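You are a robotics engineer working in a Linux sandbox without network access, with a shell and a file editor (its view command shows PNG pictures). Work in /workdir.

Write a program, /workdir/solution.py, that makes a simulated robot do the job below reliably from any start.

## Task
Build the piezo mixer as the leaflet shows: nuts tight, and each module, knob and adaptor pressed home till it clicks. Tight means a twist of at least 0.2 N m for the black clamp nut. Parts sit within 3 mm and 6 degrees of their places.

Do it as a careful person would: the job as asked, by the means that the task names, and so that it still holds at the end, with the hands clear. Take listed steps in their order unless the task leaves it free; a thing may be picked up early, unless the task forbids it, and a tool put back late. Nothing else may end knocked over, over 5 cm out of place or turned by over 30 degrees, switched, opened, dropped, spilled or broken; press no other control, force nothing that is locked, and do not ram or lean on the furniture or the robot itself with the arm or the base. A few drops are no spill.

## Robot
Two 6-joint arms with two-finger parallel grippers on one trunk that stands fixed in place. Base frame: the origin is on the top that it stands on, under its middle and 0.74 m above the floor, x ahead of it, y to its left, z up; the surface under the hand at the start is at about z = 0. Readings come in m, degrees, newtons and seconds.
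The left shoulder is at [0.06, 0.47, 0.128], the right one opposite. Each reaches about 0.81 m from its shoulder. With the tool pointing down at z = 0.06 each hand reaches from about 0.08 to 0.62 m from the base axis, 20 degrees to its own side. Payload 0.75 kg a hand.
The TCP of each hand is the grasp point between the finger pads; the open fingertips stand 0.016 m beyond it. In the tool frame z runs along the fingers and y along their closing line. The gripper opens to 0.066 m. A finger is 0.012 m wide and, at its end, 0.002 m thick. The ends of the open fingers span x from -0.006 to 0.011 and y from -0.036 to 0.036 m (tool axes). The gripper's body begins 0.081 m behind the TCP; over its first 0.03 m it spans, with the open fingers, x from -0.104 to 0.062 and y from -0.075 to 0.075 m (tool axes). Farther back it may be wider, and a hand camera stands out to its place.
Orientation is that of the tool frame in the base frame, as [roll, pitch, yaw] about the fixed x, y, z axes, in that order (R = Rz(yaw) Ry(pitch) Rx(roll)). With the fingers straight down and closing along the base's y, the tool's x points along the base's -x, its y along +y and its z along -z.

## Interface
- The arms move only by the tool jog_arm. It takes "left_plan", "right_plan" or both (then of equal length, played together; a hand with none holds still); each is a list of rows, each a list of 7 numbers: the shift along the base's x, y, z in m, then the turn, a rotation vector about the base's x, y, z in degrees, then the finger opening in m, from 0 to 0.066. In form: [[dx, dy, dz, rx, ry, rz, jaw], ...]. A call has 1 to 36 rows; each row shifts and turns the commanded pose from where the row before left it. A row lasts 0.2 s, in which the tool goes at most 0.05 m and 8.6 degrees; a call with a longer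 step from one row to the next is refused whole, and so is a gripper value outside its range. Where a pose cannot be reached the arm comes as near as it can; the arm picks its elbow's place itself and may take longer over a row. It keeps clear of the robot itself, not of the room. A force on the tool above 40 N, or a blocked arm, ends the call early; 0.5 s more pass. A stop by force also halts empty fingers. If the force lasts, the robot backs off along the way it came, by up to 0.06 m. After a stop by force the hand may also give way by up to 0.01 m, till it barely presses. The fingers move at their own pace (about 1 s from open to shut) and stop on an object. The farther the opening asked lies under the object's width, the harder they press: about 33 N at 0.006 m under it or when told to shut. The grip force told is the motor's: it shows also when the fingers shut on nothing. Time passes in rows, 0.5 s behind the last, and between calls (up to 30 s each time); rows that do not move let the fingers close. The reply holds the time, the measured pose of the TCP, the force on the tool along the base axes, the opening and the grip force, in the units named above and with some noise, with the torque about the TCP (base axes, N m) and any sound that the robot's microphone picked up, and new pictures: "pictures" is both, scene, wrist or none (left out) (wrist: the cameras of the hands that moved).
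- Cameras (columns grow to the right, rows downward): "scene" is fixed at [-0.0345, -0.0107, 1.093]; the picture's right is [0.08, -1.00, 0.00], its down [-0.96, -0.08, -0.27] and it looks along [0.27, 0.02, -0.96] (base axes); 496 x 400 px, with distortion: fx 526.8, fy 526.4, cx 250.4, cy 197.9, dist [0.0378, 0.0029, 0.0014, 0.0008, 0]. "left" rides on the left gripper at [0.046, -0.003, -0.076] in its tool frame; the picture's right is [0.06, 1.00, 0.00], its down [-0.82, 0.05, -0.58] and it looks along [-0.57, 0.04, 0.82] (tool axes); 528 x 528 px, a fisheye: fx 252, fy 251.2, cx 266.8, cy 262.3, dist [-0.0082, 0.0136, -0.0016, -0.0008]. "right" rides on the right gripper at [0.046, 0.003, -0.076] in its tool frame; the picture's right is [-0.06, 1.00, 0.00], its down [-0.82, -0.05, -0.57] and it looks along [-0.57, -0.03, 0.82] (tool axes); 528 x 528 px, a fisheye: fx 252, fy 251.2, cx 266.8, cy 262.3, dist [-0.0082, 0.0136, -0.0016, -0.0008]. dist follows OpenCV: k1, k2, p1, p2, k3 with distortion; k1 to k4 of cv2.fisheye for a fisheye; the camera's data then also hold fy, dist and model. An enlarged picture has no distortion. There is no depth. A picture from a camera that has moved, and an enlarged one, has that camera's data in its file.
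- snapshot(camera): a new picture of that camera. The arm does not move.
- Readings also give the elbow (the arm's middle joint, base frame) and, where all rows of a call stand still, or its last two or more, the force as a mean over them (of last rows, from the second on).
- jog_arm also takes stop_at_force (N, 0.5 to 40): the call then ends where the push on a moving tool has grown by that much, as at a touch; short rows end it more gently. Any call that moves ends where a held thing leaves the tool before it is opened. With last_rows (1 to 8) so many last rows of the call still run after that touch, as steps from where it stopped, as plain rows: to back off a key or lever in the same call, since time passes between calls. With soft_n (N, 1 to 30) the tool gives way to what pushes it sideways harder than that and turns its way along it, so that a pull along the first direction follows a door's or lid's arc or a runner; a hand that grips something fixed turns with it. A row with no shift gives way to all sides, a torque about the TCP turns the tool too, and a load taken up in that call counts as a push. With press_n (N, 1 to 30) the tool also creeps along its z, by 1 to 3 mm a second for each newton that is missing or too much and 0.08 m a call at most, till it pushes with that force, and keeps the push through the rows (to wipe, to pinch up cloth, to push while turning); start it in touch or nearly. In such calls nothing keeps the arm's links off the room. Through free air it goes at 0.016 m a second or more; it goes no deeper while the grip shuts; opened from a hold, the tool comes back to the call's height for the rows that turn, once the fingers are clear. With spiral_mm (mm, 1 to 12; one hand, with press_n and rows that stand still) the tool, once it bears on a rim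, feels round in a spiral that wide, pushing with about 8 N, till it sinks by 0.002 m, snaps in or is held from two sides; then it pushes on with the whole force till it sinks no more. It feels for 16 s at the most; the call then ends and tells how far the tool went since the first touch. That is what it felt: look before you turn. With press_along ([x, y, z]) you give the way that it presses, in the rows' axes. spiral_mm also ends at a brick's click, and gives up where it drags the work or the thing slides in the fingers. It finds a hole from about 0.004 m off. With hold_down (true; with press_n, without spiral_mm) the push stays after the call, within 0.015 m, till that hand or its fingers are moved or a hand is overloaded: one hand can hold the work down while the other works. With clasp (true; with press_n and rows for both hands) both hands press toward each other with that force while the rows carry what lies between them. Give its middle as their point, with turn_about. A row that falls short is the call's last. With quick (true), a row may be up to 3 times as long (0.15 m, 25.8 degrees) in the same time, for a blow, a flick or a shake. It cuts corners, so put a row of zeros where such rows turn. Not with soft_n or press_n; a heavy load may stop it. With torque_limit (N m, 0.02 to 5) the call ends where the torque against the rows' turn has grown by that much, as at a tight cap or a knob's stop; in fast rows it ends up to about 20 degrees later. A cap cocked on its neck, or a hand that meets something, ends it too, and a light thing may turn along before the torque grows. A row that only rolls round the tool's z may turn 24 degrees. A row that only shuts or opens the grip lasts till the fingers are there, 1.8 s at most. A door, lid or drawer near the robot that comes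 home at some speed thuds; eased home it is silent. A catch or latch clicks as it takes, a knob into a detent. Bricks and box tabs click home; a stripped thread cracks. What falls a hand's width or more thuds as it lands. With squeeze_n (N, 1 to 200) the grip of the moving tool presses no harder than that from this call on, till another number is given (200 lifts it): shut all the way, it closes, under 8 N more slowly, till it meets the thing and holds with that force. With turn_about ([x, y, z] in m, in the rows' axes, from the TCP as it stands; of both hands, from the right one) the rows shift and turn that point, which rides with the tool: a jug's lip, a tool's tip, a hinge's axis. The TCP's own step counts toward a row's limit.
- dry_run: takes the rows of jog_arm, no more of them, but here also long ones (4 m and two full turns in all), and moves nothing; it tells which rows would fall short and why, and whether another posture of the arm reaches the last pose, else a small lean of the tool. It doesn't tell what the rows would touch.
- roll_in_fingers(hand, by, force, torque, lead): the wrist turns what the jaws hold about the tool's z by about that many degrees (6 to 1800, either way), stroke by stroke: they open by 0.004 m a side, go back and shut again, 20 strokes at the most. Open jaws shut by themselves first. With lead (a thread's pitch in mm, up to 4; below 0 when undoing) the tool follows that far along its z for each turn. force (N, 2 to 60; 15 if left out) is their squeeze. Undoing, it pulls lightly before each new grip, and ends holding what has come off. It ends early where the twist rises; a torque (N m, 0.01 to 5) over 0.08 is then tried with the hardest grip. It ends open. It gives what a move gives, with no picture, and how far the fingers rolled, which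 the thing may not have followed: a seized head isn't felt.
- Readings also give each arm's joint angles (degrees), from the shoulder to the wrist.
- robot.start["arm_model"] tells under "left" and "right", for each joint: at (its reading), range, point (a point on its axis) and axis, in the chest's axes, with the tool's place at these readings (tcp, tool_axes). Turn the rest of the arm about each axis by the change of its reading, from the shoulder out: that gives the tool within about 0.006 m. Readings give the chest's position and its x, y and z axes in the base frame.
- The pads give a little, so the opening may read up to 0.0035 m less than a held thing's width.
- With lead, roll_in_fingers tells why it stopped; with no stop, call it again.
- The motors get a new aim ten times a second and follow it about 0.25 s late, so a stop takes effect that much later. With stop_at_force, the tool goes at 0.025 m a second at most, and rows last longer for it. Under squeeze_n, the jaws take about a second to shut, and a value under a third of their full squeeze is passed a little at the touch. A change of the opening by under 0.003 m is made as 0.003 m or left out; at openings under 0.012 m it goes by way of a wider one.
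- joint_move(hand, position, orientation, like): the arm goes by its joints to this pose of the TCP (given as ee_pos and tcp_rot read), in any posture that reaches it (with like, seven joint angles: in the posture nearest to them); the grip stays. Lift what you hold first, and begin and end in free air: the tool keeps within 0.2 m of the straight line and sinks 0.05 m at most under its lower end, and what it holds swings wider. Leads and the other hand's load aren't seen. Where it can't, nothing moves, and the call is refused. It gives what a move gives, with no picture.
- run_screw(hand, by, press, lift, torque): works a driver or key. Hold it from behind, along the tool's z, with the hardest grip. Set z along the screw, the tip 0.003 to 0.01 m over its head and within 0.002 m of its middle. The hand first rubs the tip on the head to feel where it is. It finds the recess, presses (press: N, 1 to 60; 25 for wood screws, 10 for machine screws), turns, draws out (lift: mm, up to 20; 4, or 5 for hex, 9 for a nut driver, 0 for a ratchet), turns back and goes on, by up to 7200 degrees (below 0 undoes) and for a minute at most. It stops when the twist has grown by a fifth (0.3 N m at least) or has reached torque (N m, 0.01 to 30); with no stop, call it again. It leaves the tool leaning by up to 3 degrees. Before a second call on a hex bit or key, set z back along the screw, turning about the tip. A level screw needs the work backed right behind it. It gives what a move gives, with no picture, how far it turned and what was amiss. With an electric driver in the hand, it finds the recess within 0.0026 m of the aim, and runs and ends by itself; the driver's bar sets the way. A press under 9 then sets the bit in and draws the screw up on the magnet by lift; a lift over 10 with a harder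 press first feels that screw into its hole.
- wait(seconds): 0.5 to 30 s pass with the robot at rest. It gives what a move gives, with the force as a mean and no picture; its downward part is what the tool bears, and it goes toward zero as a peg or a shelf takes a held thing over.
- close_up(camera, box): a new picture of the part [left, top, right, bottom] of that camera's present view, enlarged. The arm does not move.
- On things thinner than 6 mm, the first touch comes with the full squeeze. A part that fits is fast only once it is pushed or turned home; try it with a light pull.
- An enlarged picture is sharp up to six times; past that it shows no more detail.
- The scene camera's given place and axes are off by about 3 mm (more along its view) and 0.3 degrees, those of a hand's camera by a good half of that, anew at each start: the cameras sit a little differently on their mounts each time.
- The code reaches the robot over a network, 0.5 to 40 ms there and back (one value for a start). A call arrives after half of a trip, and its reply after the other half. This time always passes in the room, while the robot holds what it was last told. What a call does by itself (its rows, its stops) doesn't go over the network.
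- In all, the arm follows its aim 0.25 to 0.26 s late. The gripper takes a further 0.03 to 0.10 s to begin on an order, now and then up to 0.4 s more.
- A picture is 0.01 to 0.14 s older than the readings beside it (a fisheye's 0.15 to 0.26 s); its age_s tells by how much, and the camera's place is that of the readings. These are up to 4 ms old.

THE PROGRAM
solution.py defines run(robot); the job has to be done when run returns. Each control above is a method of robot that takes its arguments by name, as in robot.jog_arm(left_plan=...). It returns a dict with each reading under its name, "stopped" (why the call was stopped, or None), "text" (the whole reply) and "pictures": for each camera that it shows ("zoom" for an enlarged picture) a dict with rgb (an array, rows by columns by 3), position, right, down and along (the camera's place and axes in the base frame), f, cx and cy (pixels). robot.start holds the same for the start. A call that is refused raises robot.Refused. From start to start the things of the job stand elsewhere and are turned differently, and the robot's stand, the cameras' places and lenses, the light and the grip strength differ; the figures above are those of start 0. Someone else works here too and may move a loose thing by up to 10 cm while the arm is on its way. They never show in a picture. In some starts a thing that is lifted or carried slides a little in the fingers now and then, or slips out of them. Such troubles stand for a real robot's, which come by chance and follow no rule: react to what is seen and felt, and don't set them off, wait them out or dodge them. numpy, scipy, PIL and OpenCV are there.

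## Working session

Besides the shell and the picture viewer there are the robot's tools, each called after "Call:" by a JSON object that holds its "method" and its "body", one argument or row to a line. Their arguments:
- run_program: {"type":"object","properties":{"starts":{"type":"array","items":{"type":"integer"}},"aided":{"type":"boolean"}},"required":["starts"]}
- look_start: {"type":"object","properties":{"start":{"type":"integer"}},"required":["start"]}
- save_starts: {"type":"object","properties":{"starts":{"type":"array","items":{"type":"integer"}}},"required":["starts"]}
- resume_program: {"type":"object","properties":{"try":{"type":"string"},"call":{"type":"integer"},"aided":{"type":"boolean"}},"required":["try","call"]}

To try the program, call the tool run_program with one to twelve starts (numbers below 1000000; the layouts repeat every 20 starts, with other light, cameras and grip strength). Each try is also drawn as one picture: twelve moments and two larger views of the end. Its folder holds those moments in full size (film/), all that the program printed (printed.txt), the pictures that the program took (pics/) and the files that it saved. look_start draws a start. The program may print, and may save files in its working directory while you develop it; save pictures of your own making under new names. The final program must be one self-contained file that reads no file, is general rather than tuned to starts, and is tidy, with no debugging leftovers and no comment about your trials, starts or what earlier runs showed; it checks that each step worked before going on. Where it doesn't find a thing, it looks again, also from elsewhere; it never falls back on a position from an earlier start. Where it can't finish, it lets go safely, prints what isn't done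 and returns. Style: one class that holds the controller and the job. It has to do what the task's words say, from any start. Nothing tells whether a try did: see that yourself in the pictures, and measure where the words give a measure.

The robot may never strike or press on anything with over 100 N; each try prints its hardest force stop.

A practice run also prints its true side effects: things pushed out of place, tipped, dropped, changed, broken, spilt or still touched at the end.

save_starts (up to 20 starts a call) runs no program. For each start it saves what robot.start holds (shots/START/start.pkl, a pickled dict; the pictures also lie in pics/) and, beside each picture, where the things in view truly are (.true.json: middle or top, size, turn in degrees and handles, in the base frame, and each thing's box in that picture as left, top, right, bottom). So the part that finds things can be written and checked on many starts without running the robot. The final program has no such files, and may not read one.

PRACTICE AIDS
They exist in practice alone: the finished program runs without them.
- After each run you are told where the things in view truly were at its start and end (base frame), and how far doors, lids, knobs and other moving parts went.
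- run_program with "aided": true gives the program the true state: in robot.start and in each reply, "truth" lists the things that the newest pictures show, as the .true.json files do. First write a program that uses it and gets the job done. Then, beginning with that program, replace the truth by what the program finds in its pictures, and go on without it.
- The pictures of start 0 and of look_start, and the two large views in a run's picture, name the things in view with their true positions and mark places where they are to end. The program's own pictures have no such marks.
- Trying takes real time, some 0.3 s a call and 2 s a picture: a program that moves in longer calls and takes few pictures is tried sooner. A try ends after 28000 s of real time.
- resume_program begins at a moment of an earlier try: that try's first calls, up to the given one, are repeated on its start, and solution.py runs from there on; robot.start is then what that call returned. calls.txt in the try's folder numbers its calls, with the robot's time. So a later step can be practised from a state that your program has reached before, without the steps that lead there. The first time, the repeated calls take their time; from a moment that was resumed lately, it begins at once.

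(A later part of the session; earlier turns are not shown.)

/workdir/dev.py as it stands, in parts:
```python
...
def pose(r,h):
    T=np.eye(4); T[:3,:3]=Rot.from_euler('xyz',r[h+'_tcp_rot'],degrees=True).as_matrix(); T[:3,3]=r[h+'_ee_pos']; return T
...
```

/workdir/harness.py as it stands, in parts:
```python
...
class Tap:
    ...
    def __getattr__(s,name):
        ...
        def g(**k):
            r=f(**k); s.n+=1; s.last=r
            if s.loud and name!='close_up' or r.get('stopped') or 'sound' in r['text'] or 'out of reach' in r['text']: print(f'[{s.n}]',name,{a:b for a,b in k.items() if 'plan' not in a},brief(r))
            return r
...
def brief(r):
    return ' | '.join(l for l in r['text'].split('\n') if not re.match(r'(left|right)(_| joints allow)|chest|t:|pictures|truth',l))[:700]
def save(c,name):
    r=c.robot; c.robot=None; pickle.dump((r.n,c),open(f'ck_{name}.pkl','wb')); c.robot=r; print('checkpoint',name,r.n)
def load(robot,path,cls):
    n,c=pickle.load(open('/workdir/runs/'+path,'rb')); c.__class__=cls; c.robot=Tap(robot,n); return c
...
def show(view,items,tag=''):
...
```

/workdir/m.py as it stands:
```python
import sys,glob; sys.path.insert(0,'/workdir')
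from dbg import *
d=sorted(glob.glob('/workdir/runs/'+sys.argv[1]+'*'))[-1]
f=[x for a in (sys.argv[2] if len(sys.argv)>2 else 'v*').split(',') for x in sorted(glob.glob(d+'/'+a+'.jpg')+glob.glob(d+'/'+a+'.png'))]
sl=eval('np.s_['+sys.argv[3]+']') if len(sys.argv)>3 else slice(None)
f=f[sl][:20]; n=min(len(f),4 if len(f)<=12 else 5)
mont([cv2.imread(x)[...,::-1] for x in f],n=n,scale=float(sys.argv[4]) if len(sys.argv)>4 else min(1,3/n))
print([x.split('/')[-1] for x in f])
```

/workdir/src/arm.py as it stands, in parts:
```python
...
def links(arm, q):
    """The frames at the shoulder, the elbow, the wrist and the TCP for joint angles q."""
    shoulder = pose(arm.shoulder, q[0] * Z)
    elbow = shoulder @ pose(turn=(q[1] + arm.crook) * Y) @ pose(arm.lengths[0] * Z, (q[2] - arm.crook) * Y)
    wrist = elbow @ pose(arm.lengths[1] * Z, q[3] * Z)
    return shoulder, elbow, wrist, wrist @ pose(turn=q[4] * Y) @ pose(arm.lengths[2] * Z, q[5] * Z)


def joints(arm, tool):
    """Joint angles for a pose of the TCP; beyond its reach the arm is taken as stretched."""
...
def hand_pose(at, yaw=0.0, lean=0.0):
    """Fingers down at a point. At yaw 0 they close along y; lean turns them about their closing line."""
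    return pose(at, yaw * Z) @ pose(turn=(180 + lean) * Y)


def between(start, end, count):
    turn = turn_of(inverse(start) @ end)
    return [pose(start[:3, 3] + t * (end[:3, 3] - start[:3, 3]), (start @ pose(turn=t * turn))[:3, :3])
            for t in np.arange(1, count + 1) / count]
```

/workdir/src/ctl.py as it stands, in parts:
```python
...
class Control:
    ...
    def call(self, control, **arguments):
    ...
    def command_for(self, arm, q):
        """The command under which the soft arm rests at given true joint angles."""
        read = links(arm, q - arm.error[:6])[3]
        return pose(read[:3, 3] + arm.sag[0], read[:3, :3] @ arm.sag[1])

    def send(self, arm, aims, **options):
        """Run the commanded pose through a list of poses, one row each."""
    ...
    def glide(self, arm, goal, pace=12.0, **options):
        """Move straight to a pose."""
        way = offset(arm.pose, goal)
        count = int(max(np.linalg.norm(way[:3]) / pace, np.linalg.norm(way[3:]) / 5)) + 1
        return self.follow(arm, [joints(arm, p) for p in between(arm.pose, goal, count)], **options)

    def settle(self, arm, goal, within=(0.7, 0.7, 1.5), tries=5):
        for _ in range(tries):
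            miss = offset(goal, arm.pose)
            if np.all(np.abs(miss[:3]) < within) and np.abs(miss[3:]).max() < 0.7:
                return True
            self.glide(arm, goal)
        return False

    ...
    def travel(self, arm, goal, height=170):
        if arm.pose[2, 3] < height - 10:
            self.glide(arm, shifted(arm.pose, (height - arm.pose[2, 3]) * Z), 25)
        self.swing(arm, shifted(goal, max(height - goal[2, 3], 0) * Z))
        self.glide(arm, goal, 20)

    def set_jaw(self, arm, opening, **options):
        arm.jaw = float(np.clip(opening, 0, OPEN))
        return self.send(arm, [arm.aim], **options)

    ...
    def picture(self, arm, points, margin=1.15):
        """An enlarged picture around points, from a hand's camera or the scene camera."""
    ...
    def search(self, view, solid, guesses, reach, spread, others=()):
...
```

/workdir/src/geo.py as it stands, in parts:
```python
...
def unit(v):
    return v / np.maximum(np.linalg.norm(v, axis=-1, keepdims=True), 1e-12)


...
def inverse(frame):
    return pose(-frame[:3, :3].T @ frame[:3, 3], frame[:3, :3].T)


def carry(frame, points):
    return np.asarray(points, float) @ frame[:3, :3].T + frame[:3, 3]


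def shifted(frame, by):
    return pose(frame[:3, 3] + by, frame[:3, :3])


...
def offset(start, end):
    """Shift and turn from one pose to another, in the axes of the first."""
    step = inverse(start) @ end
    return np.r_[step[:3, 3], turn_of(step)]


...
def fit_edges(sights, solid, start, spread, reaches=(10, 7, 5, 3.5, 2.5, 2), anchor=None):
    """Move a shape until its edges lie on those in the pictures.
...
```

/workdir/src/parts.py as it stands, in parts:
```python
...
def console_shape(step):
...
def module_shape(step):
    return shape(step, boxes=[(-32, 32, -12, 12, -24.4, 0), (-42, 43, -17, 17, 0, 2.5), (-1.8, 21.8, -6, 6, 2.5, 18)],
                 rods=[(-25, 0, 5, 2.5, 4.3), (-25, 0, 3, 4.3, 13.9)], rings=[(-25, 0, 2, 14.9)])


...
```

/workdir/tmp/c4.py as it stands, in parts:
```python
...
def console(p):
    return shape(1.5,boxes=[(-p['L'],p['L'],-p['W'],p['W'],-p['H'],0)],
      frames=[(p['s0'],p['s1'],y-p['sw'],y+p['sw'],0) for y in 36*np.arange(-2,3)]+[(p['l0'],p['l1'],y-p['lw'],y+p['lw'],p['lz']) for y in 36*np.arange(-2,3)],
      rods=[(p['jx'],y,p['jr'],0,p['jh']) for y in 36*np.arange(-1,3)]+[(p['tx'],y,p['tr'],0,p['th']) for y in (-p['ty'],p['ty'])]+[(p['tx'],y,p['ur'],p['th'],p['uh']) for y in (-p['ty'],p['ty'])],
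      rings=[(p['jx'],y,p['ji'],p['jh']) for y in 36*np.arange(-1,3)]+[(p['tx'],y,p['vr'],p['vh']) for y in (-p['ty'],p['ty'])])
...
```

View /workdir/tmp/m.png

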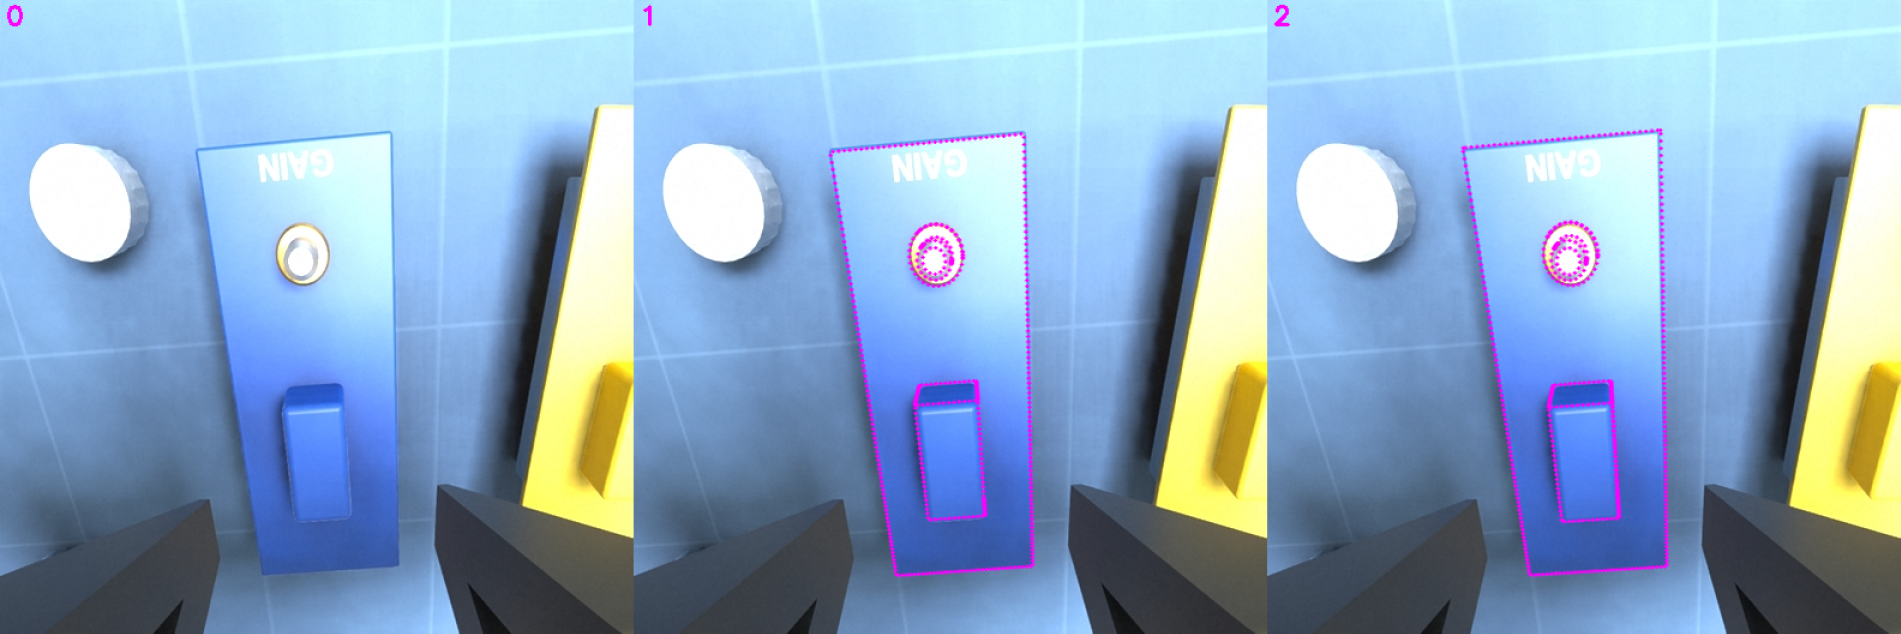

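```bash
cd /workdir; cat > t_mod.py <<'E'
import sys; sys.path.insert(0,'/workdir')
from harness import *
from ctl import *
def refine(views,solid,start,spread,others=()):
    s=[(v,v.pose,[*v.others,*others]) for v in views]; ray=unit(start[:3,3]-views[0].pose[:3,3])
    f=fit_edges(s,solid,start,spread)
    return max([f]+[fit_edges(s,solid,shifted(f.pose,d*ray),spread,(4,3,2,2),start) for d in(-2,2)],key=lambda f:f.count)
def run(robot):
    c=load(robot,'011_start4/ck_cal.pkl',Control); L,R=c.arms.values(); C=console_shape(2); M=module_shape(1.2)
    P=pose((371,-270,35.3)); G=hand_pose((12,0,20.5))
    c.set_jaw(R,26); c.travel(R,shifted(P@G,45*Z))
    v=c.picture(R,carry(P,M.edges[:,:3]),1.3); f=c.search(v,M,[P],10,[10]*3+[4]*3); f=refine([v],M,f.pose,[5,5,5,1,1,3]); show(v,[(M,f.pose,v.others)],'module')
    print('module',f.share,offset(P,f.pose)); P=f.pose
    c.glide(R,shifted(P@G,18*Z)); v2=c.picture(R,carry(P,M.edges[:,:3]),1.1);  f=refine([v2],M,P,[5,5,5,1,1,3]); print('nearer',f.share,offset(P,f.pose)); f=refine([v,v2],M,P,[5,5,5,1,1,3]); print('both',f.share,offset(P,f.pose)); P=f.pose
    c.glide(R,P@G,5); print(c.settle(R,P@G),offset(P@G,R.pose),R.force)
    c.robot.loud=True
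    r=c.set_jaw(R,0); print(R.gap,r['right_grip_force'],R.force)
    grip=inverse(R.pose)@P
    c.glide(R,shifted(R.pose,70*Z),8); print(R.gap,R.force)
    v=c.picture(R,carry(R.pose@grip,M.edges[:,:3]),1.1); f=refine([v],M,R.pose@grip,[3]*3+[3]*3); show(v,[(M,f.pose,v.others)],'held')
    print('held',f.share,offset(R.pose@grip,f.pose)); grip=inverse(R.pose)@f.pose; R.grip=grip
    seat=c.console@pose((20,-36,0))
    c.travel(R,shifted(seat,45*Z)@inverse(grip),140)
    def look(tag,at=None):
        v=c.picture(R,carry(seat,[(x,y,z) for x in(-75,30) for y in(-55,55) for z in (0,)]),1.0)
        f=refine([v],M,R.pose@R.grip if at is None else at,[2]*3+[2]*3); oth=v.others+[(M,f.pose)]
        g=fit_edges([(v,v.pose,oth)],C,c.console,[2]*3+[1]*3); show(v,[(M,f.pose,v.others),(C,g.pose,oth)],tag)
        print(tag,round(f.share,2),round(g.share,2),offset(R.pose@R.grip,f.pose),offset(c.console,g.pose)); R.grip=inverse(R.pose)@f.pose; c.console=g.pose; print('  rel',offset(g.pose@pose((20,-36,0)),f.pose))
        return g.pose@pose((20,-36,0))
    for i in range(2):
        c.settle(R,shifted(seat,32*Z)@inverse(R.grip)); seat=look('over')
    c.seat=seat; save(c,'over')
    r=c.send(R,[R.aim]*3,press_n=12,spiral_mm=3); print(r['t'],'rel',offset(seat,R.pose@R.grip),R.force); look('in')
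    r=c.send(R,[R.aim]*10,press_n=28); print(r['t'],'rel',offset(seat,R.pose@R.grip),R.force); look('in')
    c.set_jaw(R,24); print('after open',offset(seat,R.pose@R.grip)); c.glide(R,shifted(R.pose,40*Z),8); look('end',seat)
E
cp t_mod.py solution.py
```

```text
(no output)
```

Call:
{"method": "resume_program", "body": {
  "try": "011_start4",
  "call": 60
}}

```text
start 4: the program ran to its end; ended at 242 s after 25 calls; force stops 0; side effects: mx blue is still touched; picture: runs/013_start4/film.png
truly, at the start (base frame, m): locking bar middle [0.448, -0.04, 0.021], turned -90.0 degrees; red module middle [0.427, 0.324, 0.016], turned 80.0 degrees; yellow module middle [0.37, -0.205, 0.032], turned -94.0 degrees; green module middle [0.37, 0.195, 0.032], turned -88.0 degrees; blue module middle [0.371, -0.27, 0.032], turned -90.0 degrees; white module middle [0.37, 0.13, 0.032], turned -86.0 degrees; red gain knob middle [0.255, 0.356, 0.009], turned 178.0 degrees; yellow gain knob middle [0.31, 0.324, 0.009], turned -54.0 degrees; green gain knob middle [0.192, -0.232, 0.018], turned -42.0 degrees; blue gain knob middle [0.221, 0.262, 0.018], turned 10.0 degrees; white master knob middle [0.335, -0.313, 0.018], turned 120.0 degrees; gold jack adaptor middle [0.199, 0.026, 0.041], turned -88.0 degrees; gold jack adaptor middle [0.199, -0.018, 0.041], turned -89.0 degrees; gold jack adaptor middle [0.199, -0.062, 0.041], turned -91.0 degrees; gold jack adaptor middle [0.199, -0.106, 0.041], turned -91.0 degrees; black clamp nut middle [0.427, -0.344, 0.016], turned 58.0 degrees
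truly, at the end (base frame, m): locking bar middle [0.448, -0.04, 0.021], turned -90.0 degrees; red module middle [0.427, 0.324, 0.016], turned 80.0 degrees; yellow module middle [0.371, -0.205, 0.032], turned -94.0 degrees; green module middle [0.371, 0.195, 0.032], turned -88.0 degrees; blue module middle [0.346, -0.076, 0.042], turned -89.0 degrees; white module middle [0.371, 0.13, 0.032], turned -86.0 degrees; red gain knob middle [0.255, 0.356, 0.009], turned 178.0 degrees; yellow gain knob middle [0.31, 0.324, 0.009], turned -54.0 degrees; green gain knob middle [0.192, -0.232, 0.018], turned -42.0 degrees; blue gain knob middle [0.221, 0.262, 0.018], turned 10.0 degrees; white master knob middle [0.335, -0.313, 0.018], turned 120.0 degrees; gold jack adaptor middle [0.199, 0.026, 0.041], turned -88.0 degrees; gold jack adaptor middle [0.199, -0.018, 0.041], turned -89.0 degrees; gold jack adaptor middle [0.199, -0.062, 0.041], turned -91.0 degrees; gold jack adaptor middle [0.199, -0.106, 0.041], turned -91.0 degrees; black clamp nut middle [0.427, -0.344, 0.016], turned 59.0 degrees
module 0.751143130898305 [-0.25 -1.9  -1.99  0.17 -0.07  0.76]
nearer 0.7864777200683785 [0.12 0.38 0.4  0.25 0.36 0.17]
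both 0.7224948126453612 [ 0.48 -0.02 -0.68 -0.41 -0.34 -0.01]
True [-0.1   0.62  0.23  0.14  0.   -0.03] [-2.6 -0.9 -0.6]
[69] jog_arm {} 
11.0 28.1 [ 1.1 -0.3  0.3]
[70] jog_arm {} 
11.0 [-2.4 -0.9 -3. ]
held 0.8472462994120361 [-0.15  1.4   1.71  0.01  0.68  0.1 ]
[72] jog_arm {} 
[73] jog_arm {} 
[74] jog_arm {} 
[75] jog_arm {} 
[76] jog_arm {} 
over 0.77 0.84 [-0.27 -0.   -0.46  0.29  0.21 -0.36] [-0.42 -0.12  0.09 -0.05  0.02 -0.16]
  rel [-0.28  0.17 31.86  0.24  0.17 -0.36]
over 0.77 0.84 [ 0.    0.04  0.22  0.13 -0.08  0.1 ] [-0.09 -0.12  0.01 -0.    0.01  0.13]
  rel [-0.27  0.28 32.06  0.37  0.08 -0.38]
checkpoint over 78
[79] jog_arm {'press_n': 12, 'spiral_mm': 3} the right tool went since the first touch: [-0.0007, 0.0, -0.0171] | stopped in row 3 (right hand): it sank and bears again, or is held from two sides; the commanded pose is now the measured one
235.6 rel [ 0.16  1.    7.94 -0.31  0.04 -0.03] [3.5 4.1 6. ]
in 0.82 0.87 [ 0.72 -0.76 -0.09 -0.18 -1.66  0.39] [-0.08 -0.22  0.16  0.08  0.3   0.08]
  rel [ 0.87  0.44  7.85 -0.57 -1.92  0.28]
[81] jog_arm {'press_n': 28} heard: snap
238.2 rel [ 0.55 -0.08 -0.24  0.59 -2.33  0.67] [ -8.2 -13.4  28.4]
in 0.83 0.87 [-0.09  0.74 -0.79 -0.42  1.12  0.21] [-0.25  0.76 -0.17  0.03  0.03  0.04]
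  rel [ 0.74  0.08 -0.83  0.05 -1.55  0.76]
[83] jog_arm {} 
after open [ 0.71  6.94 -0.94  1.35 -1.86  0.92]
[84] jog_arm {} 
end 0.84 0.9 [ -0.99  -6.66 -15.2   -1.21   0.3    0.36] [ 0.57 -0.41  0.07  0.02 -0.21 -0.02]
  rel [ 0.59  0.1  -0.79 -0.99 -1.09  1.09]
```

```bash
cd /workdir; cat runs/013*/printed.txt | cut -c1-260; python m.py 013
```

```text
module 0.751143130898305 [-0.25 -1.9  -1.99  0.17 -0.07  0.76]
nearer 0.7864777200683785 [0.12 0.38 0.4  0.25 0.36 0.17]
both 0.7224948126453612 [ 0.48 -0.02 -0.68 -0.41 -0.34 -0.01]
True [-0.1   0.62  0.23  0.14  0.   -0.03] [-2.6 -0.9 -0.6]
[69] jog_arm {} 
11.0 28.1 [ 1.1 -0.3  0.3]
[70] jog_arm {} 
11.0 [-2.4 -0.9 -3. ]
held 0.8472462994120361 [-0.15  1.4   1.71  0.01  0.68  0.1 ]
[72] jog_arm {} 
[73] jog_arm {} 
[74] jog_arm {} 
[75] jog_arm {} 
[76] jog_arm {} 
over 0.77 0.84 [-0.27 -0.   -0.46  0.29  0.21 -0.36] [-0.42 -0.12  0.09 -0.05  0.02 -0.16]
  rel [-0.28  0.17 31.86  0.24  0.17 -0.36]
over 0.77 0.84 [ 0.    0.04  0.22  0.13 -0.08  0.1 ] [-0.09 -0.12  0.01 -0.    0.01  0.13]
  rel [-0.27  0.28 32.06  0.37  0.08 -0.38]
checkpoint over 78
[79] jog_arm {'press_n': 12, 'spiral_mm': 3} the right tool went since the first touch: [-0.0007, 0.0, -0.0171] | stopped in row 3 (right hand): it sank and bears again, or is held from two sides; the commanded pose is now the measured one
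235.6 rel [ 0.16  1.    7.94 -0.31  0.04 -0.03] [3.5 4.1 6. ]
in 0.82 0.87 [ 0.72 -0.76 -0.09 -0.18 -1.66  0.39] [-0.08 -0.22  0.16  0.08  0.3   0.08]
  rel [ 0.87  0.44  7.85 -0.57 -1.92  0.28]
[81] jog_arm {'press_n': 28} heard: snap
238.2 rel [ 0.55 -0.08 -0.24  0.59 -2.33  0.67] [ -8.2 -13.4  28.4]
in 0.83 0.87 [-0.09  0.74 -0.79 -0.42  1.12  0.21] [-0.25  0.76 -0.17  0.03  0.03  0.04]
  rel [ 0.74  0.08 -0.83  0.05 -1.55  0.76]
[83] jog_arm {} 
after open [ 0.71  6.94 -0.94  1.35 -1.86  0.92]
[84] jog_arm {} 
end 0.84 0.9 [ -0.99  -6.66 -15.2   -1.21   0.3    0.36] [ 0.57 -0.41  0.07  0.02 -0.21 -0.02]
  rel [ 0.59  0.1  -0.79 -0.99 -1.09  1.09]
['v000_module.jpg', 'v001_held.jpg', 'v002_over.jpg', 'v003_over.jpg', 'v004_in.jpg', 'v005_in.jpg', 'v006_end.jpg']
```

View /workdir/tmp/m.png

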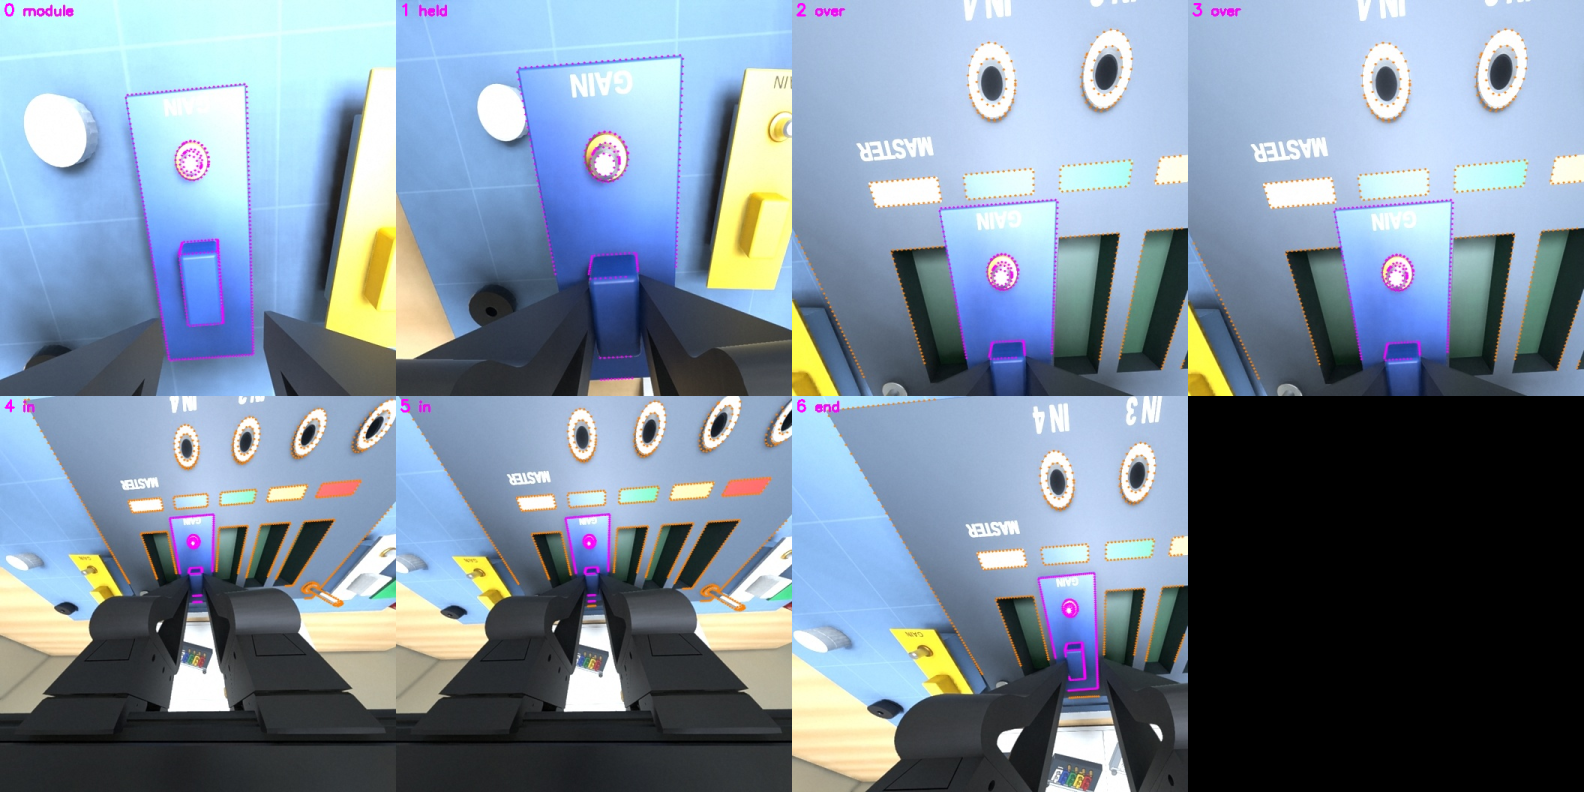

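```bash
cd /workdir; cat > solution.py <<'E'
import sys; sys.path.insert(0,'/workdir')
from harness import *
from ctl import *
def run(robot):
    c=load(robot,'013_start4/ck_over.pkl',Control); L,R=c.arms.values(); rng=np.random.default_rng(0); log=[]
    def rec(r,tag): 
        w=np.r_[r.get('right_mean force',r['right_force']),r['right_torque']]; log.append((tag,R.aim,R.read,w)); print(tag,w,offset(c.seat,R.pose@R.grip))
    rec(c.call('wait',seconds=.5),'free')
    r=c.send(R,[R.aim]*3,press_n=12,spiral_mm=3); rec(r,'spiral'); rec(c.call('wait',seconds=.5),'wait')
    r=c.send(R,[R.aim]*10,press_n=28); rec(r,'press');  rec(c.call('wait',seconds=.5),'wait')
    r=c.send(R,[shifted(R.aim,-Z*k) for k in range(1,6)],stop_at_force=0.5); print(brief(r)); rec(r,'rebase'); rec(c.call('wait',seconds=.5),'wait')
    q=joints(R,R.aim)
    for k in range(24):
        d=rng.normal(0,1,6)*(.5,.5,.5,1.5,1,2); r=c.send(R,[links(R,q+d)[3]]*4); 
        log.append(('id',R.aim,R.read,np.r_[r.get('right_mean force',r['right_force']),r['right_torque']]))
    pickle.dump((log,R),open('log.pkl','wb'))
E
cat > tmp/k1.py <<'E'
import sys; sys.path.insert(0,'/workdir')
from dbg import *
from arm import *
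log,R=pickle.load(open(sorted(glob.glob('runs/014*/log.pkl'))[0],'rb'))
def jac(arm,q):
    sh,el,wr,T=links(arm,q); p=T[:3,3]
    ax=[(Z,sh),(sh[:3,1],sh),(sh[:3,1],el),(wr[:3,2],wr),(wr[:3,1],wr),(T[:3,2],T)]
    return np.array([np.r_[np.cross(a,p-o[:3,3])/1000,a] for a,o in ax])
D=[l for l in log if l[0]=='id']
dq=np.array([joints(R,a)-joints(R,r) for _,a,r,w in D]); tau=np.array([-jac(R,joints(R,r))@w for _,a,r,w in D])
for j in range(6):
    k=np.polyfit(dq[:,j],tau[:,j],1); print(j+1,'Nm/deg',k,'Nm/rad',np.degrees(k[0]),'res',np.std(tau[:,j]-np.polyval(k,dq[:,j])),'range',dq[:,j].std())
E
```

```text
(no output)
```

Call:
{"method": "resume_program", "body": {
  "try": "013_start4",
  "call": 78
}}

```text
start 4: the program ran to its end; ended at 274 s after 31 calls; force stops 0; side effects: mx blue is still touched; picture: runs/014_start4/film.png
truly, at the start (base frame, m): locking bar middle [0.448, -0.04, 0.021], turned -90.0 degrees; red module middle [0.427, 0.324, 0.016], turned 80.0 degrees; yellow module middle [0.37, -0.205, 0.032], turned -94.0 degrees; green module middle [0.37, 0.195, 0.032], turned -88.0 degrees; blue module middle [0.371, -0.27, 0.032], turned -90.0 degrees; white module middle [0.37, 0.13, 0.032], turned -86.0 degrees; red gain knob middle [0.255, 0.356, 0.009], turned 178.0 degrees; yellow gain knob middle [0.31, 0.324, 0.009], turned -54.0 degrees; green gain knob middle [0.192, -0.232, 0.018], turned -42.0 degrees; blue gain knob middle [0.221, 0.262, 0.018], turned 10.0 degrees; white master knob middle [0.335, -0.313, 0.018], turned 120.0 degrees; gold jack adaptor middle [0.199, 0.026, 0.041], turned -88.0 degrees; gold jack adaptor middle [0.199, -0.018, 0.041], turned -89.0 degrees; gold jack adaptor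 middle [0.199, -0.062, 0.041], turned -91.0 degrees; gold jack adaptor middle [0.199, -0.106, 0.041], turned -91.0 degrees; black clamp nut middle [0.427, -0.344, 0.016], turned 58.0 degrees
truly, at the end (base frame, m): locking bar middle [0.448, -0.04, 0.021], turned -90.0 degrees; red module middle [0.427, 0.324, 0.016], turned 80.0 degrees; yellow module middle [0.371, -0.205, 0.032], turned -94.0 degrees; green module middle [0.371, 0.195, 0.032], turned -88.0 degrees; blue module middle [0.345, -0.076, 0.042], turned -91.0 degrees; white module middle [0.371, 0.13, 0.032], turned -86.0 degrees; red gain knob middle [0.255, 0.356, 0.009], turned 178.0 degrees; yellow gain knob middle [0.31, 0.324, 0.009], turned -54.0 degrees; green gain knob middle [0.192, -0.232, 0.018], turned -42.0 degrees; blue gain knob middle [0.221, 0.262, 0.018], turned 10.0 degrees; white master knob middle [0.335, -0.313, 0.018], turned 120.0 degrees; gold jack adaptor middle [0.199, 0.026, 0.041], turned -88.0 degrees; gold jack adaptor middle [0.199, -0.018, 0.041], turned -89.0 degrees; gold jack adaptor middle [0.199, -0.062, 0.041], turned -91.0 degrees; gold jack adaptor middle [0.199, -0.106, 0.041], turned -91.0 degrees; black clamp nut middle [0.427, -0.344, 0.016], turned 59.0 degrees
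free [-0.64 -1.04 -0.96  0.02 -0.02  0.03] [-0.27  0.3  32.26  0.37  0.08 -0.48]
[80] jog_arm {'press_n': 12, 'spiral_mm': 3} the right tool went since the first touch: [-0.001, -0.0011, -0.017] | stopped in row 3 (right hand): it sank and bears again, or is held from two sides; the commanded pose is now the measured one
spiral [-0.15 -1.04  7.    0.18 -0.15 -0.02] [-0.28 -0.09  7.53  1.18 -0.5  -0.25]
wait [-2.02 -2.86 -3.    0.18 -0.11  0.  ] [-0.28 -0.09  7.53  1.18 -0.5  -0.25]
press [-5.71 -8.49 20.21 -0.82  0.59  0.06] [-0.1   0.62 -0.25  2.26 -1.3   0.08]
wait [ -8.35 -12.32  28.18  -0.8    0.63   0.06] [-0.    0.72 -0.25  2.26 -1.3   0.08]
[84] jog_arm {'stop_at_force': 0.5} stopped in row 2 (right hand): the force on the tool changed by as much as was asked; the commanded pose now lies on the row's line, as far along as the tool got
stopped in row 2 (right hand): the force on the tool changed by as much as was asked; the commanded pose now lies on the row's line, as far along as the tool got
rebase [-0.9  -2.6  -5.4   0.13 -0.18  0.01] [ 0.1   0.17  0.17  1.86 -1.19  0.16]
wait [-2.4  -3.87 -5.59  0.19 -0.29  0.01] [ 0.11  0.09  0.22  1.37 -0.78  0.12]
```

```bash
cd /workdir; python tmp/k1.py
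```

```text
1 Nm/deg [2.39 0.61] Nm/rad 137.08315945486552 res 0.38220106284720684 range 0.48880635665185107
2 Nm/deg [0.1  0.65] Nm/rad 5.782588770400713 res 1.8630691442306773 range 0.44843618999423623
3 Nm/deg [ 4.09 -2.07] Nm/rad 234.0885054942492 res 1.3206829169392993 range 0.4191582338719702
4 Nm/deg [0.86 0.09] Nm/rad 49.515728476750084 res 0.23021298203766993 range 0.6683275146047748
5 Nm/deg [1.41 0.88] Nm/rad 80.72766486575864 res 0.9356558065163827 range 0.6040251640353854
6 Nm/deg [0.24 0.13] Nm/rad 13.666498587458431 res 0.07436595509446388 range 0.7514210267082312
```

```bash
cd /workdir; sed -i "s/'sound' in r\['text'\]/'heard' in r['text']/" harness.py; cat >> tmp/k1.py <<'E'
A=np.c_[dq,np.ones(len(dq))]; K,res,_,_=np.linalg.lstsq(A,tau,rcond=None); print(np.degrees(K[:6].T)); print(K[6],np.sqrt(res/len(dq)))
print(np.c_[dq,tau][:10])
E
python tmp/k1.py | tail -18
```

```text
6 Nm/deg [0.24 0.13] Nm/rad 13.666498587458431 res 0.07436595509446388 range 0.7514210267082312
[[105.47  11.47  11.7   37.7    6.06  -4.09]
 [-23.47  74.26 170.05  33.88 -67.6    0.36]
 [-29.12  15.68 244.39  19.75  59.67   7.02]
 [ 28.45   2.57  -2.13  37.27   1.75   1.95]
 [-12.67 -18.18 113.72   1.97  89.28   2.21]
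 [ -5.9   -0.83   0.29   7.32   0.34  10.48]]
[ 0.55 -1.75 -0.93  0.28  0.27  0.09] [0.1  1.17 1.15 0.06 0.32 0.04]
[[ 0.01 -0.1   0.08  0.17 -0.92  0.51  0.51  1.26  0.82  0.37 -0.16  0.2 ]
 [ 0.02  0.33 -0.41 -0.53 -1.16 -0.53  0.2  -1.14 -3.78 -0.08 -2.46 -0.09]
 [-1.39 -0.29 -0.63 -0.65 -1.1  -0.66 -2.73 -1.14 -3.09 -0.89 -1.99  0.04]
 [ 0.43  0.29  0.07  1.28 -1.39  0.58  1.86  0.47 -2.3   1.27 -2.03  0.33]
 [ 0.01 -0.28 -0.03 -0.5  -1.4  -0.44  0.03 -2.79 -4.51 -0.07 -2.23 -0.05]
 [-0.36 -0.45  0.29  0.32 -0.79  0.12 -0.03 -2.27 -2.55  0.41 -0.81  0.22]
 [ 0.1  -0.29  0.52  1.05 -1.96  1.23  1.34  3.75  0.69  0.96 -1.53  0.4 ]
 [ 0.28  0.09  0.49  0.34 -0.03 -0.    1.36 -0.55  0.56  0.6   0.95  0.15]
 [ 0.19  0.35  0.54 -0.32 -1.44 -1.22  0.81  0.66 -1.38  0.15 -1.33 -0.17]
 [-0.4  -0.19  0.6   0.2  -2.43 -1.21 -0.03  4.17 -0.02  0.13 -2.21 -0.06]]
```

```bash
cd /workdir; python - <<'E'
s=open('solution.py').read()
s=s.replace("r=c.send(R,[links(R,q+d)[3]]*4); ","c.send(R,[links(R,q+d)[3]]*3); r=c.call('wait',seconds=.5)").replace("range(24)","range(30)")
s=s.replace("print(tag,w,offset(c.seat,R.pose@R.grip))","")
open('solution.py','w').write(s)
E
sed -i 's/runs\/014/runs\/015/' tmp/k1.py
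```

```text
(no output)
```

Call:
{"method": "resume_program", "body": {
  "try": "013_start4",
  "call": 78
}}

```text
start 4: the program ran to its end; ended at 307 s after 67 calls; force stops 0; side effects: mx blue is still touched; picture: runs/015_start4/film.png
truly, at the start (base frame, m): locking bar middle [0.448, -0.04, 0.021], turned -90.0 degrees; red module middle [0.427, 0.324, 0.016], turned 80.0 degrees; yellow module middle [0.37, -0.205, 0.032], turned -94.0 degrees; green module middle [0.37, 0.195, 0.032], turned -88.0 degrees; blue module middle [0.371, -0.27, 0.032], turned -90.0 degrees; white module middle [0.37, 0.13, 0.032], turned -86.0 degrees; red gain knob middle [0.255, 0.356, 0.009], turned 178.0 degrees; yellow gain knob middle [0.31, 0.324, 0.009], turned -54.0 degrees; green gain knob middle [0.192, -0.232, 0.018], turned -42.0 degrees; blue gain knob middle [0.221, 0.262, 0.018], turned 10.0 degrees; white master knob middle [0.335, -0.313, 0.018], turned 120.0 degrees; gold jack adaptor middle [0.199, 0.026, 0.041], turned -88.0 degrees; gold jack adaptor middle [0.199, -0.018, 0.041], turned -89.0 degrees; gold jack adaptor middle [0.199, -0.062, 0.041], turned -91.0 degrees; gold jack adaptor middle [0.199, -0.106, 0.041], turned -91.0 degrees; black clamp nut middle [0.427, -0.344, 0.016], turned 58.0 degrees
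truly, at the end (base frame, m): locking bar middle [0.448, -0.04, 0.021], turned -90.0 degrees; red module middle [0.427, 0.324, 0.016], turned 80.0 degrees; yellow module middle [0.371, -0.205, 0.032], turned -94.0 degrees; green module middle [0.371, 0.195, 0.032], turned -88.0 degrees; blue module middle [0.346, -0.074, 0.042], turned -89.0 degrees; white module middle [0.371, 0.131, 0.032], turned -86.0 degrees; red gain knob middle [0.255, 0.356, 0.009], turned 178.0 degrees; yellow gain knob middle [0.31, 0.324, 0.009], turned -54.0 degrees; green gain knob middle [0.192, -0.232, 0.018], turned -42.0 degrees; blue gain knob middle [0.221, 0.262, 0.018], turned 10.0 degrees; white master knob middle [0.335, -0.313, 0.018], turned 120.0 degrees; gold jack adaptor middle [0.199, 0.026, 0.041], turned -88.0 degrees; gold jack adaptor middle [0.199, -0.018, 0.041], turned -89.0 degrees; gold jack adaptor middle [0.199, -0.062, 0.041], turned -91.0 degrees; gold jack adaptor middle [0.199, -0.106, 0.041], turned -91.0 degrees; black clamp nut middle [0.427, -0.344, 0.016], turned 59.0 degrees
[80] jog_arm {'press_n': 12, 'spiral_mm': 3} the right tool went since the first touch: [-0.001, -0.0011, -0.017] | stopped in row 3 (right hand): it sank and bears again, or is held from two sides; the commanded pose is now the measured one
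[82] jog_arm {'press_n': 28} heard: snap
[84] jog_arm {'stop_at_force': 0.5} stopped in row 2 (right hand): the force on the tool changed by as much as was asked; the commanded pose now lies on the row's line, as far along as the tool got
stopped in row 2 (right hand): the force on the tool changed by as much as was asked; the commanded pose now lies on the row's line, as far along as the tool got
```

```bash
cd /workdir; python tmp/k1.py | head -13
```

```text
1 Nm/deg [2.59 0.57] Nm/rad 148.49753945065123 res 0.40107914522916893 range 0.492685470487532
2 Nm/deg [1.44 0.63] Nm/rad 82.55025565804753 res 2.2591943446069926 range 0.43306421923835664
3 Nm/deg [ 5.52 -2.54] Nm/rad 316.48887111884596 res 1.581704441094642 range 0.42005086873458547
4 Nm/deg [0.94 0.11] Nm/rad 54.01446031973945 res 0.24636604574299473 range 0.6789409777817471
5 Nm/deg [1.83 1.15] Nm/rad 104.83345236125253 res 0.9718336391692439 range 0.6616214281994739
6 Nm/deg [0.25 0.15] Nm/rad 14.208196406946435 res 0.05561818804604211 range 0.7749717820805236
[[113.89  -2.04   1.76  44.73  -0.67  -5.8 ]
 [-36.35 138.21 247.8   28.33 -66.54   0.71]
 [-25.17  29.3  282.69  27.68  63.67   5.53]
 [ 32.35  -2.56  -5.62  36.78  -0.64   5.51]
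 [ -4.08 -36.74 106.38   6.58  91.61   4.7 ]
 [ -4.11  -0.13   0.87   5.03   0.12  12.52]]
[ 0.41 -1.9  -1.03  0.26  0.26  0.12] [0.11 1.33 1.37 0.08 0.43 0.04]
```

```bash
cd /workdir; cat > solution.py <<'E'
import sys; sys.path.insert(0,'/workdir')
from harness import *
from ctl import *
def jac(arm,q):
    sh,el,wr,T=links(arm,q); p=T[:3,3]
    ax=[(Z,sh),(sh[:3,1],sh),(sh[:3,1],el),(wr[:3,2],wr),(wr[:3,1],wr),(T[:3,2],T)]
    return np.array([np.r_[np.cross(a,p-o[:3,3])/1000,a] for a,o in ax])
def run(robot):
    c=load(robot,'013_start4/ck_over.pkl',Control); L,R=c.arms.values(); log=[]
    goal=c.seat@inverse(R.grip)
    c.glide(R,shifted(goal,12*Z),3); print(offset(c.seat,R.pose@R.grip),R.force)
    for K2,K3 in((300,200),(300,300),(400,200)):
      K=np.radians([110,K2,K3,37,90,12])
      for F in(4,8,12,16,20,24,16,8,0):
        q=joints(R,R.pose); J=jac(R,q); dq=J[:,2]*-F/K
        r=c.send(R,between(R.aim,c.command_for(R,q+dq),3)+[c.command_for(R,q+dq)]*2)
        w=np.r_[r['right_force'],r['right_torque']]; q2=joints(R,R.pose)
        print(F,w,'dq',q+dq-q2,'tau',-J@w,'rel',offset(c.seat,R.pose@R.grip))
E
```

```text
(no output)
```

Call:
{"method": "resume_program", "body": {
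  "try": "013_start4",
  "call": 78
}}

```text
start 4: the program ran to its end; ended at 272 s after 28 calls; force stops 0; side effects: mx blue is still touched; picture: runs/016_start4/film.png
truly, at the start (base frame, m): locking bar middle [0.448, -0.04, 0.021], turned -90.0 degrees; red module middle [0.427, 0.324, 0.016], turned 80.0 degrees; yellow module middle [0.37, -0.205, 0.032], turned -94.0 degrees; green module middle [0.37, 0.195, 0.032], turned -88.0 degrees; blue module middle [0.371, -0.27, 0.032], turned -90.0 degrees; white module middle [0.37, 0.13, 0.032], turned -86.0 degrees; red gain knob middle [0.255, 0.356, 0.009], turned 178.0 degrees; yellow gain knob middle [0.31, 0.324, 0.009], turned -54.0 degrees; green gain knob middle [0.192, -0.232, 0.018], turned -42.0 degrees; blue gain knob middle [0.221, 0.262, 0.018], turned 10.0 degrees; white master knob middle [0.335, -0.313, 0.018], turned 120.0 degrees; gold jack adaptor middle [0.199, 0.026, 0.041], turned -88.0 degrees; gold jack adaptor middle [0.199, -0.018, 0.041], turned -89.0 degrees; gold jack adaptor middle [0.199, -0.062, 0.041], turned -91.0 degrees; gold jack adaptor middle [0.199, -0.106, 0.041], turned -91.0 degrees; black clamp nut middle [0.427, -0.344, 0.016], turned 58.0 degrees
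truly, at the end (base frame, m): locking bar middle [0.448, -0.04, 0.021], turned -90.0 degrees; red module middle [0.427, 0.324, 0.016], turned 80.0 degrees; yellow module middle [0.37, -0.205, 0.032], turned -94.0 degrees; green module middle [0.37, 0.195, 0.032], turned -88.0 degrees; blue module middle [0.345, -0.077, 0.042], turned -90.0 degrees; white module middle [0.37, 0.13, 0.032], turned -86.0 degrees; red gain knob middle [0.255, 0.356, 0.009], turned 178.0 degrees; yellow gain knob middle [0.31, 0.324, 0.009], turned -54.0 degrees; green gain knob middle [0.192, -0.232, 0.018], turned -42.0 degrees; blue gain knob middle [0.221, 0.262, 0.018], turned 10.0 degrees; white master knob middle [0.335, -0.313, 0.018], turned 120.0 degrees; gold jack adaptor middle [0.199, 0.026, 0.041], turned -88.0 degrees; gold jack adaptor middle [0.199, -0.018, 0.041], turned -89.0 degrees; gold jack adaptor middle [0.199, -0.062, 0.041], turned -91.0 degrees; gold jack adaptor middle [0.199, -0.106, 0.041], turned -91.0 degrees; black clamp nut middle [0.427, -0.344, 0.016], turned 58.0 degrees
45  6.11  4.71  0.27  0.77 -0.01] rel [-0.63 -0.65  0.24  1.69 -0.41 -0.39]
16 [ 4.5   5.7  16.2  -0.29  0.3   0.02] dq [0.   1.5  0.89 0.02 0.06 0.  ] tau [ 0.04  8.01  6.44 -0.02  1.14  0.02] rel [-0.63 -0.65  0.24  1.69 -0.41 -0.39]
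20 [ 5.7   6.4  18.8  -0.34  0.11  0.02] dq [-0.01  1.97  0.95  0.04  0.29 -0.01] tau [0.3  9.44 7.65 0.26 1.49 0.02] rel [-0.61 -0.61  0.23  1.79 -0.51 -0.38]
24 [ 5.4   5.8  20.3  -0.2  -0.1   0.03] dq [ 0.03  2.47  0.93 -0.07  0.59  0.08] tau [ 0.35 10.37  8.14  0.36  1.61  0.04] rel [-0.7  -0.62  0.11  2.08 -0.61 -0.37]
16 [ 6.    6.1  16.8  -0.32  0.29  0.01] dq [-0.    1.61  0.72  0.03  0.28 -0.  ] tau [0.51 8.36 6.99 0.18 1.4  0.01] rel [-0.68 -0.68  0.2   2.18 -0.72 -0.36]
8 [ 3.8   4.4  11.8  -0.35  0.27  0.03] dq [0.01 0.74 0.47 0.01 0.03 0.01] tau [0.14 5.72 4.73 0.08 0.81 0.03] rel [-0.58 -0.68  0.2   2.18 -0.72 -0.36]
0 [ 0.5   0.3   2.3  -0.15  0.08  0.02] dq [ 0.01  0.02 -0.02 -0.   -0.01  0.01] tau [ 0.09  1.    0.66  0.07 -0.04  0.02] rel [-0.58 -0.78  0.3   2.18 -0.72 -0.36]
4 [ 4.    3.7   5.5  -0.28  0.07  0.02] dq [0.   0.28 0.33 0.   0.02 0.  ] tau [0.44 2.78 2.93 0.29 0.85 0.03] rel [-0.58 -0.78  0.3   2.18 -0.72 -0.36]
8 [ 5.5   6.2   9.5  -0.28  0.25  0.  ] dq [ 0.01  0.63  0.55 -0.06  0.17  0.04] tau [ 0.3   4.81  4.85  0.09  1.35 -0.  ] rel [-0.69 -0.75  0.3   2.28 -0.72 -0.35]
12 [ 6.4   7.5  12.4  -0.37  0.12  0.01] dq [0.01 0.85 0.97 0.   0.09 0.01] tau [0.25 6.35 6.18 0.23 1.7  0.02] rel [-0.69 -0.85  0.2   2.28 -0.72 -0.35]
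16 [ 6.3   9.7  12.9  -0.16 -0.07  0.03] dq [-0.03  1.38  0.92 -0.    0.62 -0.1 ] tau [-0.46  6.98  7.11 -0.    2.33  0.04] rel [-0.84 -0.63  0.27  2.58 -0.93 -0.43]
20 [10.3  13.9  16.   -0.3   0.25  0.02] dq [ 0.01  1.68  1.2  -0.01  0.69  0.03] tau [-0.14  8.56  9.45 -0.05  3.22  0.02] rel [-0.9  -0.72  0.25  2.87 -1.14 -0.41]
24 [ 9.9  12.5  18.1  -0.08  0.05  0.  ] dq [-0.01  2.16  1.22  0.04  1.14  0.02] tau [0.14 9.8  9.99 0.07 3.29 0.  ] rel [-0.92 -0.84  0.3   3.36 -1.55 -0.36]
16 [ 9.7  12.9  12.9  -0.34  0.33  0.02] dq [ 0.06  1.19  1.2  -0.05  0.31 -0.01] tau [-0.08  6.88  8.19 -0.06  2.92  0.02] rel [-0.73 -1.1   0.1   3.46 -1.55 -0.45]
8 [ 4.9   6.7  12.1  -0.42  0.3   0.02] dq [ 0.    0.57  0.69  0.    0.05 -0.  ] tau [-0.11  5.94  5.56 -0.01  1.3   0.02] rel [-0.72 -1.1   0.2   3.46 -1.56 -0.45]
0 [-1.2  -2.6  -1.6  -0.13 -0.01  0.02] dq [ 0.01  0.02 -0.01 -0.01 -0.01  0.11] tau [ 0.29 -1.06 -1.41  0.2  -0.68  0.03] rel [-0.73 -1.22  0.3   3.46 -1.55 -0.35]
```

```bash
cd /workdir; head -14 runs/016*/printed.txt
```

```text
[ 0.03  0.3  14.2   0.07 -0.08  0.15] [-0.9 -0.9  1.7]
4 [ 0.7   0.6   2.4   0.12 -0.08 -0.03] dq [ 0.05  0.38  0.12 -0.13  0.23 -0.01] tau [ 0.12  1.37  1.09  0.03  0.33 -0.03] rel [-0.22  0.24 13.21  0.17  0.02  0.05]
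8 [ 4.7   5.1   5.3   0.04  0.07 -0.03] dq [-0.02  0.71  0.18  0.05  0.67 -0.01] tau [ 0.35  2.95  3.46  0.06  1.37 -0.03] rel [-0.32  0.26 10.4   0.27 -0.08  0.08]
12 [ 3.    5.7   9.    0.09 -0.01 -0.03] dq [ 0.07  1.19  0.53 -0.07  0.58  0.01] tau [-0.5   4.85  4.49 -0.22  1.36 -0.03] rel [-0.36  0.02  8.6   0.48 -0.08 -0.  ]
16 [ 5.1   7.1  12.8   0.09 -0.1   0.05] dq [ 0.07  1.62  0.87 -0.07  0.52  0.11] tau [-0.17  6.92  6.33  0.03  1.91  0.05] rel [-0.49 -0.33  7.29  0.68 -0.08  0.01]
20 [ 6.5  11.5  11.6   0.1   0.   -0.05] dq [ 0.01  1.84  0.88  0.01  1.08 -0.15] tau [-0.84  6.53  7.2  -0.38  2.73 -0.05] rel [-0.71 -0.45  3.08  0.89 -0.18 -0.15]
[85] jog_arm {} heard: snap
24 [11.4  15.1  19.2  -0.06  0.1  -0.01] dq [ 0.06  2.43  1.11 -0.01  1.2  -0.08] tau [-0.04 10.48 10.95 -0.01  3.74 -0.01] rel [-0.6  -0.69  0.26  1.29 -0.39 -0.3 ]
16 [ 7.1   9.6  16.5  -0.22  0.08  0.01] dq [ 0.03  1.57  1.21 -0.03  0.19  0.05] tau [-0.1   8.64  8.07  0.07  2.25  0.01] rel [-0.61 -0.76  0.25  1.39 -0.39 -0.3 ]
8 [ 0.4   0.8   6.4   0.02 -0.22  0.01] dq [ 0.02  0.81  0.56 -0.04  0.16 -0.06] tau [-0.09  3.35  2.26  0.14  0.36  0.01] rel [-0.62 -0.71  0.25  1.49 -0.4  -0.4 ]
0 [ 1.3   1.2   2.6  -0.23  0.1   0.03] dq [ 0.03  0.04 -0.08 -0.06  0.11  0.05] tau [0.12 1.14 1.02 0.13 0.12 0.03] rel [-0.53 -0.68  0.25  1.59 -0.4  -0.39]
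4 [-0.3  -0.3   5.1  -0.11 -0.12  0.01] dq [0.   0.38 0.22 0.01 0.02 0.  ] tau [-0.04  2.46  1.34  0.15 -0.07  0.01] rel [-0.53 -0.68  0.25  1.59 -0.4  -0.39]
8 [ 2.4   3.5  11.5  -0.25  0.23 -0.02] dq [0.   0.75 0.44 0.01 0.03 0.  ] tau [-0.09  5.58  4.25 -0.06  0.58 -0.02] rel [-0.53 -0.68  0.25  1.59 -0.4  -0.39]
12 [ 3.5   3.1  12.3  -0.23  0.06 -0.01] dq [ 0.01  1.19  0.55 -0.05  0.18  0.04] tau [ 0.45  6.11  4.71  0.27  0.77 -0.01] rel [-0.63 -0.65  0.24  1.69 -0.41 -0.39]
```

```bash
cd /workdir; cat > solution.py <<'E'
import sys; sys.path.insert(0,'/workdir')
from harness import *
from ctl import *
def run(robot):
    c=load(robot,'013_start4/ck_over.pkl',Control); L,R=c.arms.values(); log=[]; c.robot.loud=True
    goal=c.seat@inverse(R.grip)
    def rec(r,tag): print(tag,r['t'],np.r_[r['right_force'],r['right_torque']],'rel',offset(c.seat,R.pose@R.grip))
    c.glide(R,shifted(goal,12*Z),3); print(offset(c.seat,R.pose@R.grip),R.force)
    for F in(15,25,30,10,2):
        r=c.send(R,[R.aim]*8,press_n=F,soft_n=2); rec(r,F)
    rec(c.call('wait',seconds=1),'wait')
    rec(c.set_jaw(R,24),'open')
    rec(c.glide(R,shifted(R.pose,30*Z)),'up')
E
```

```text
(no output)
```

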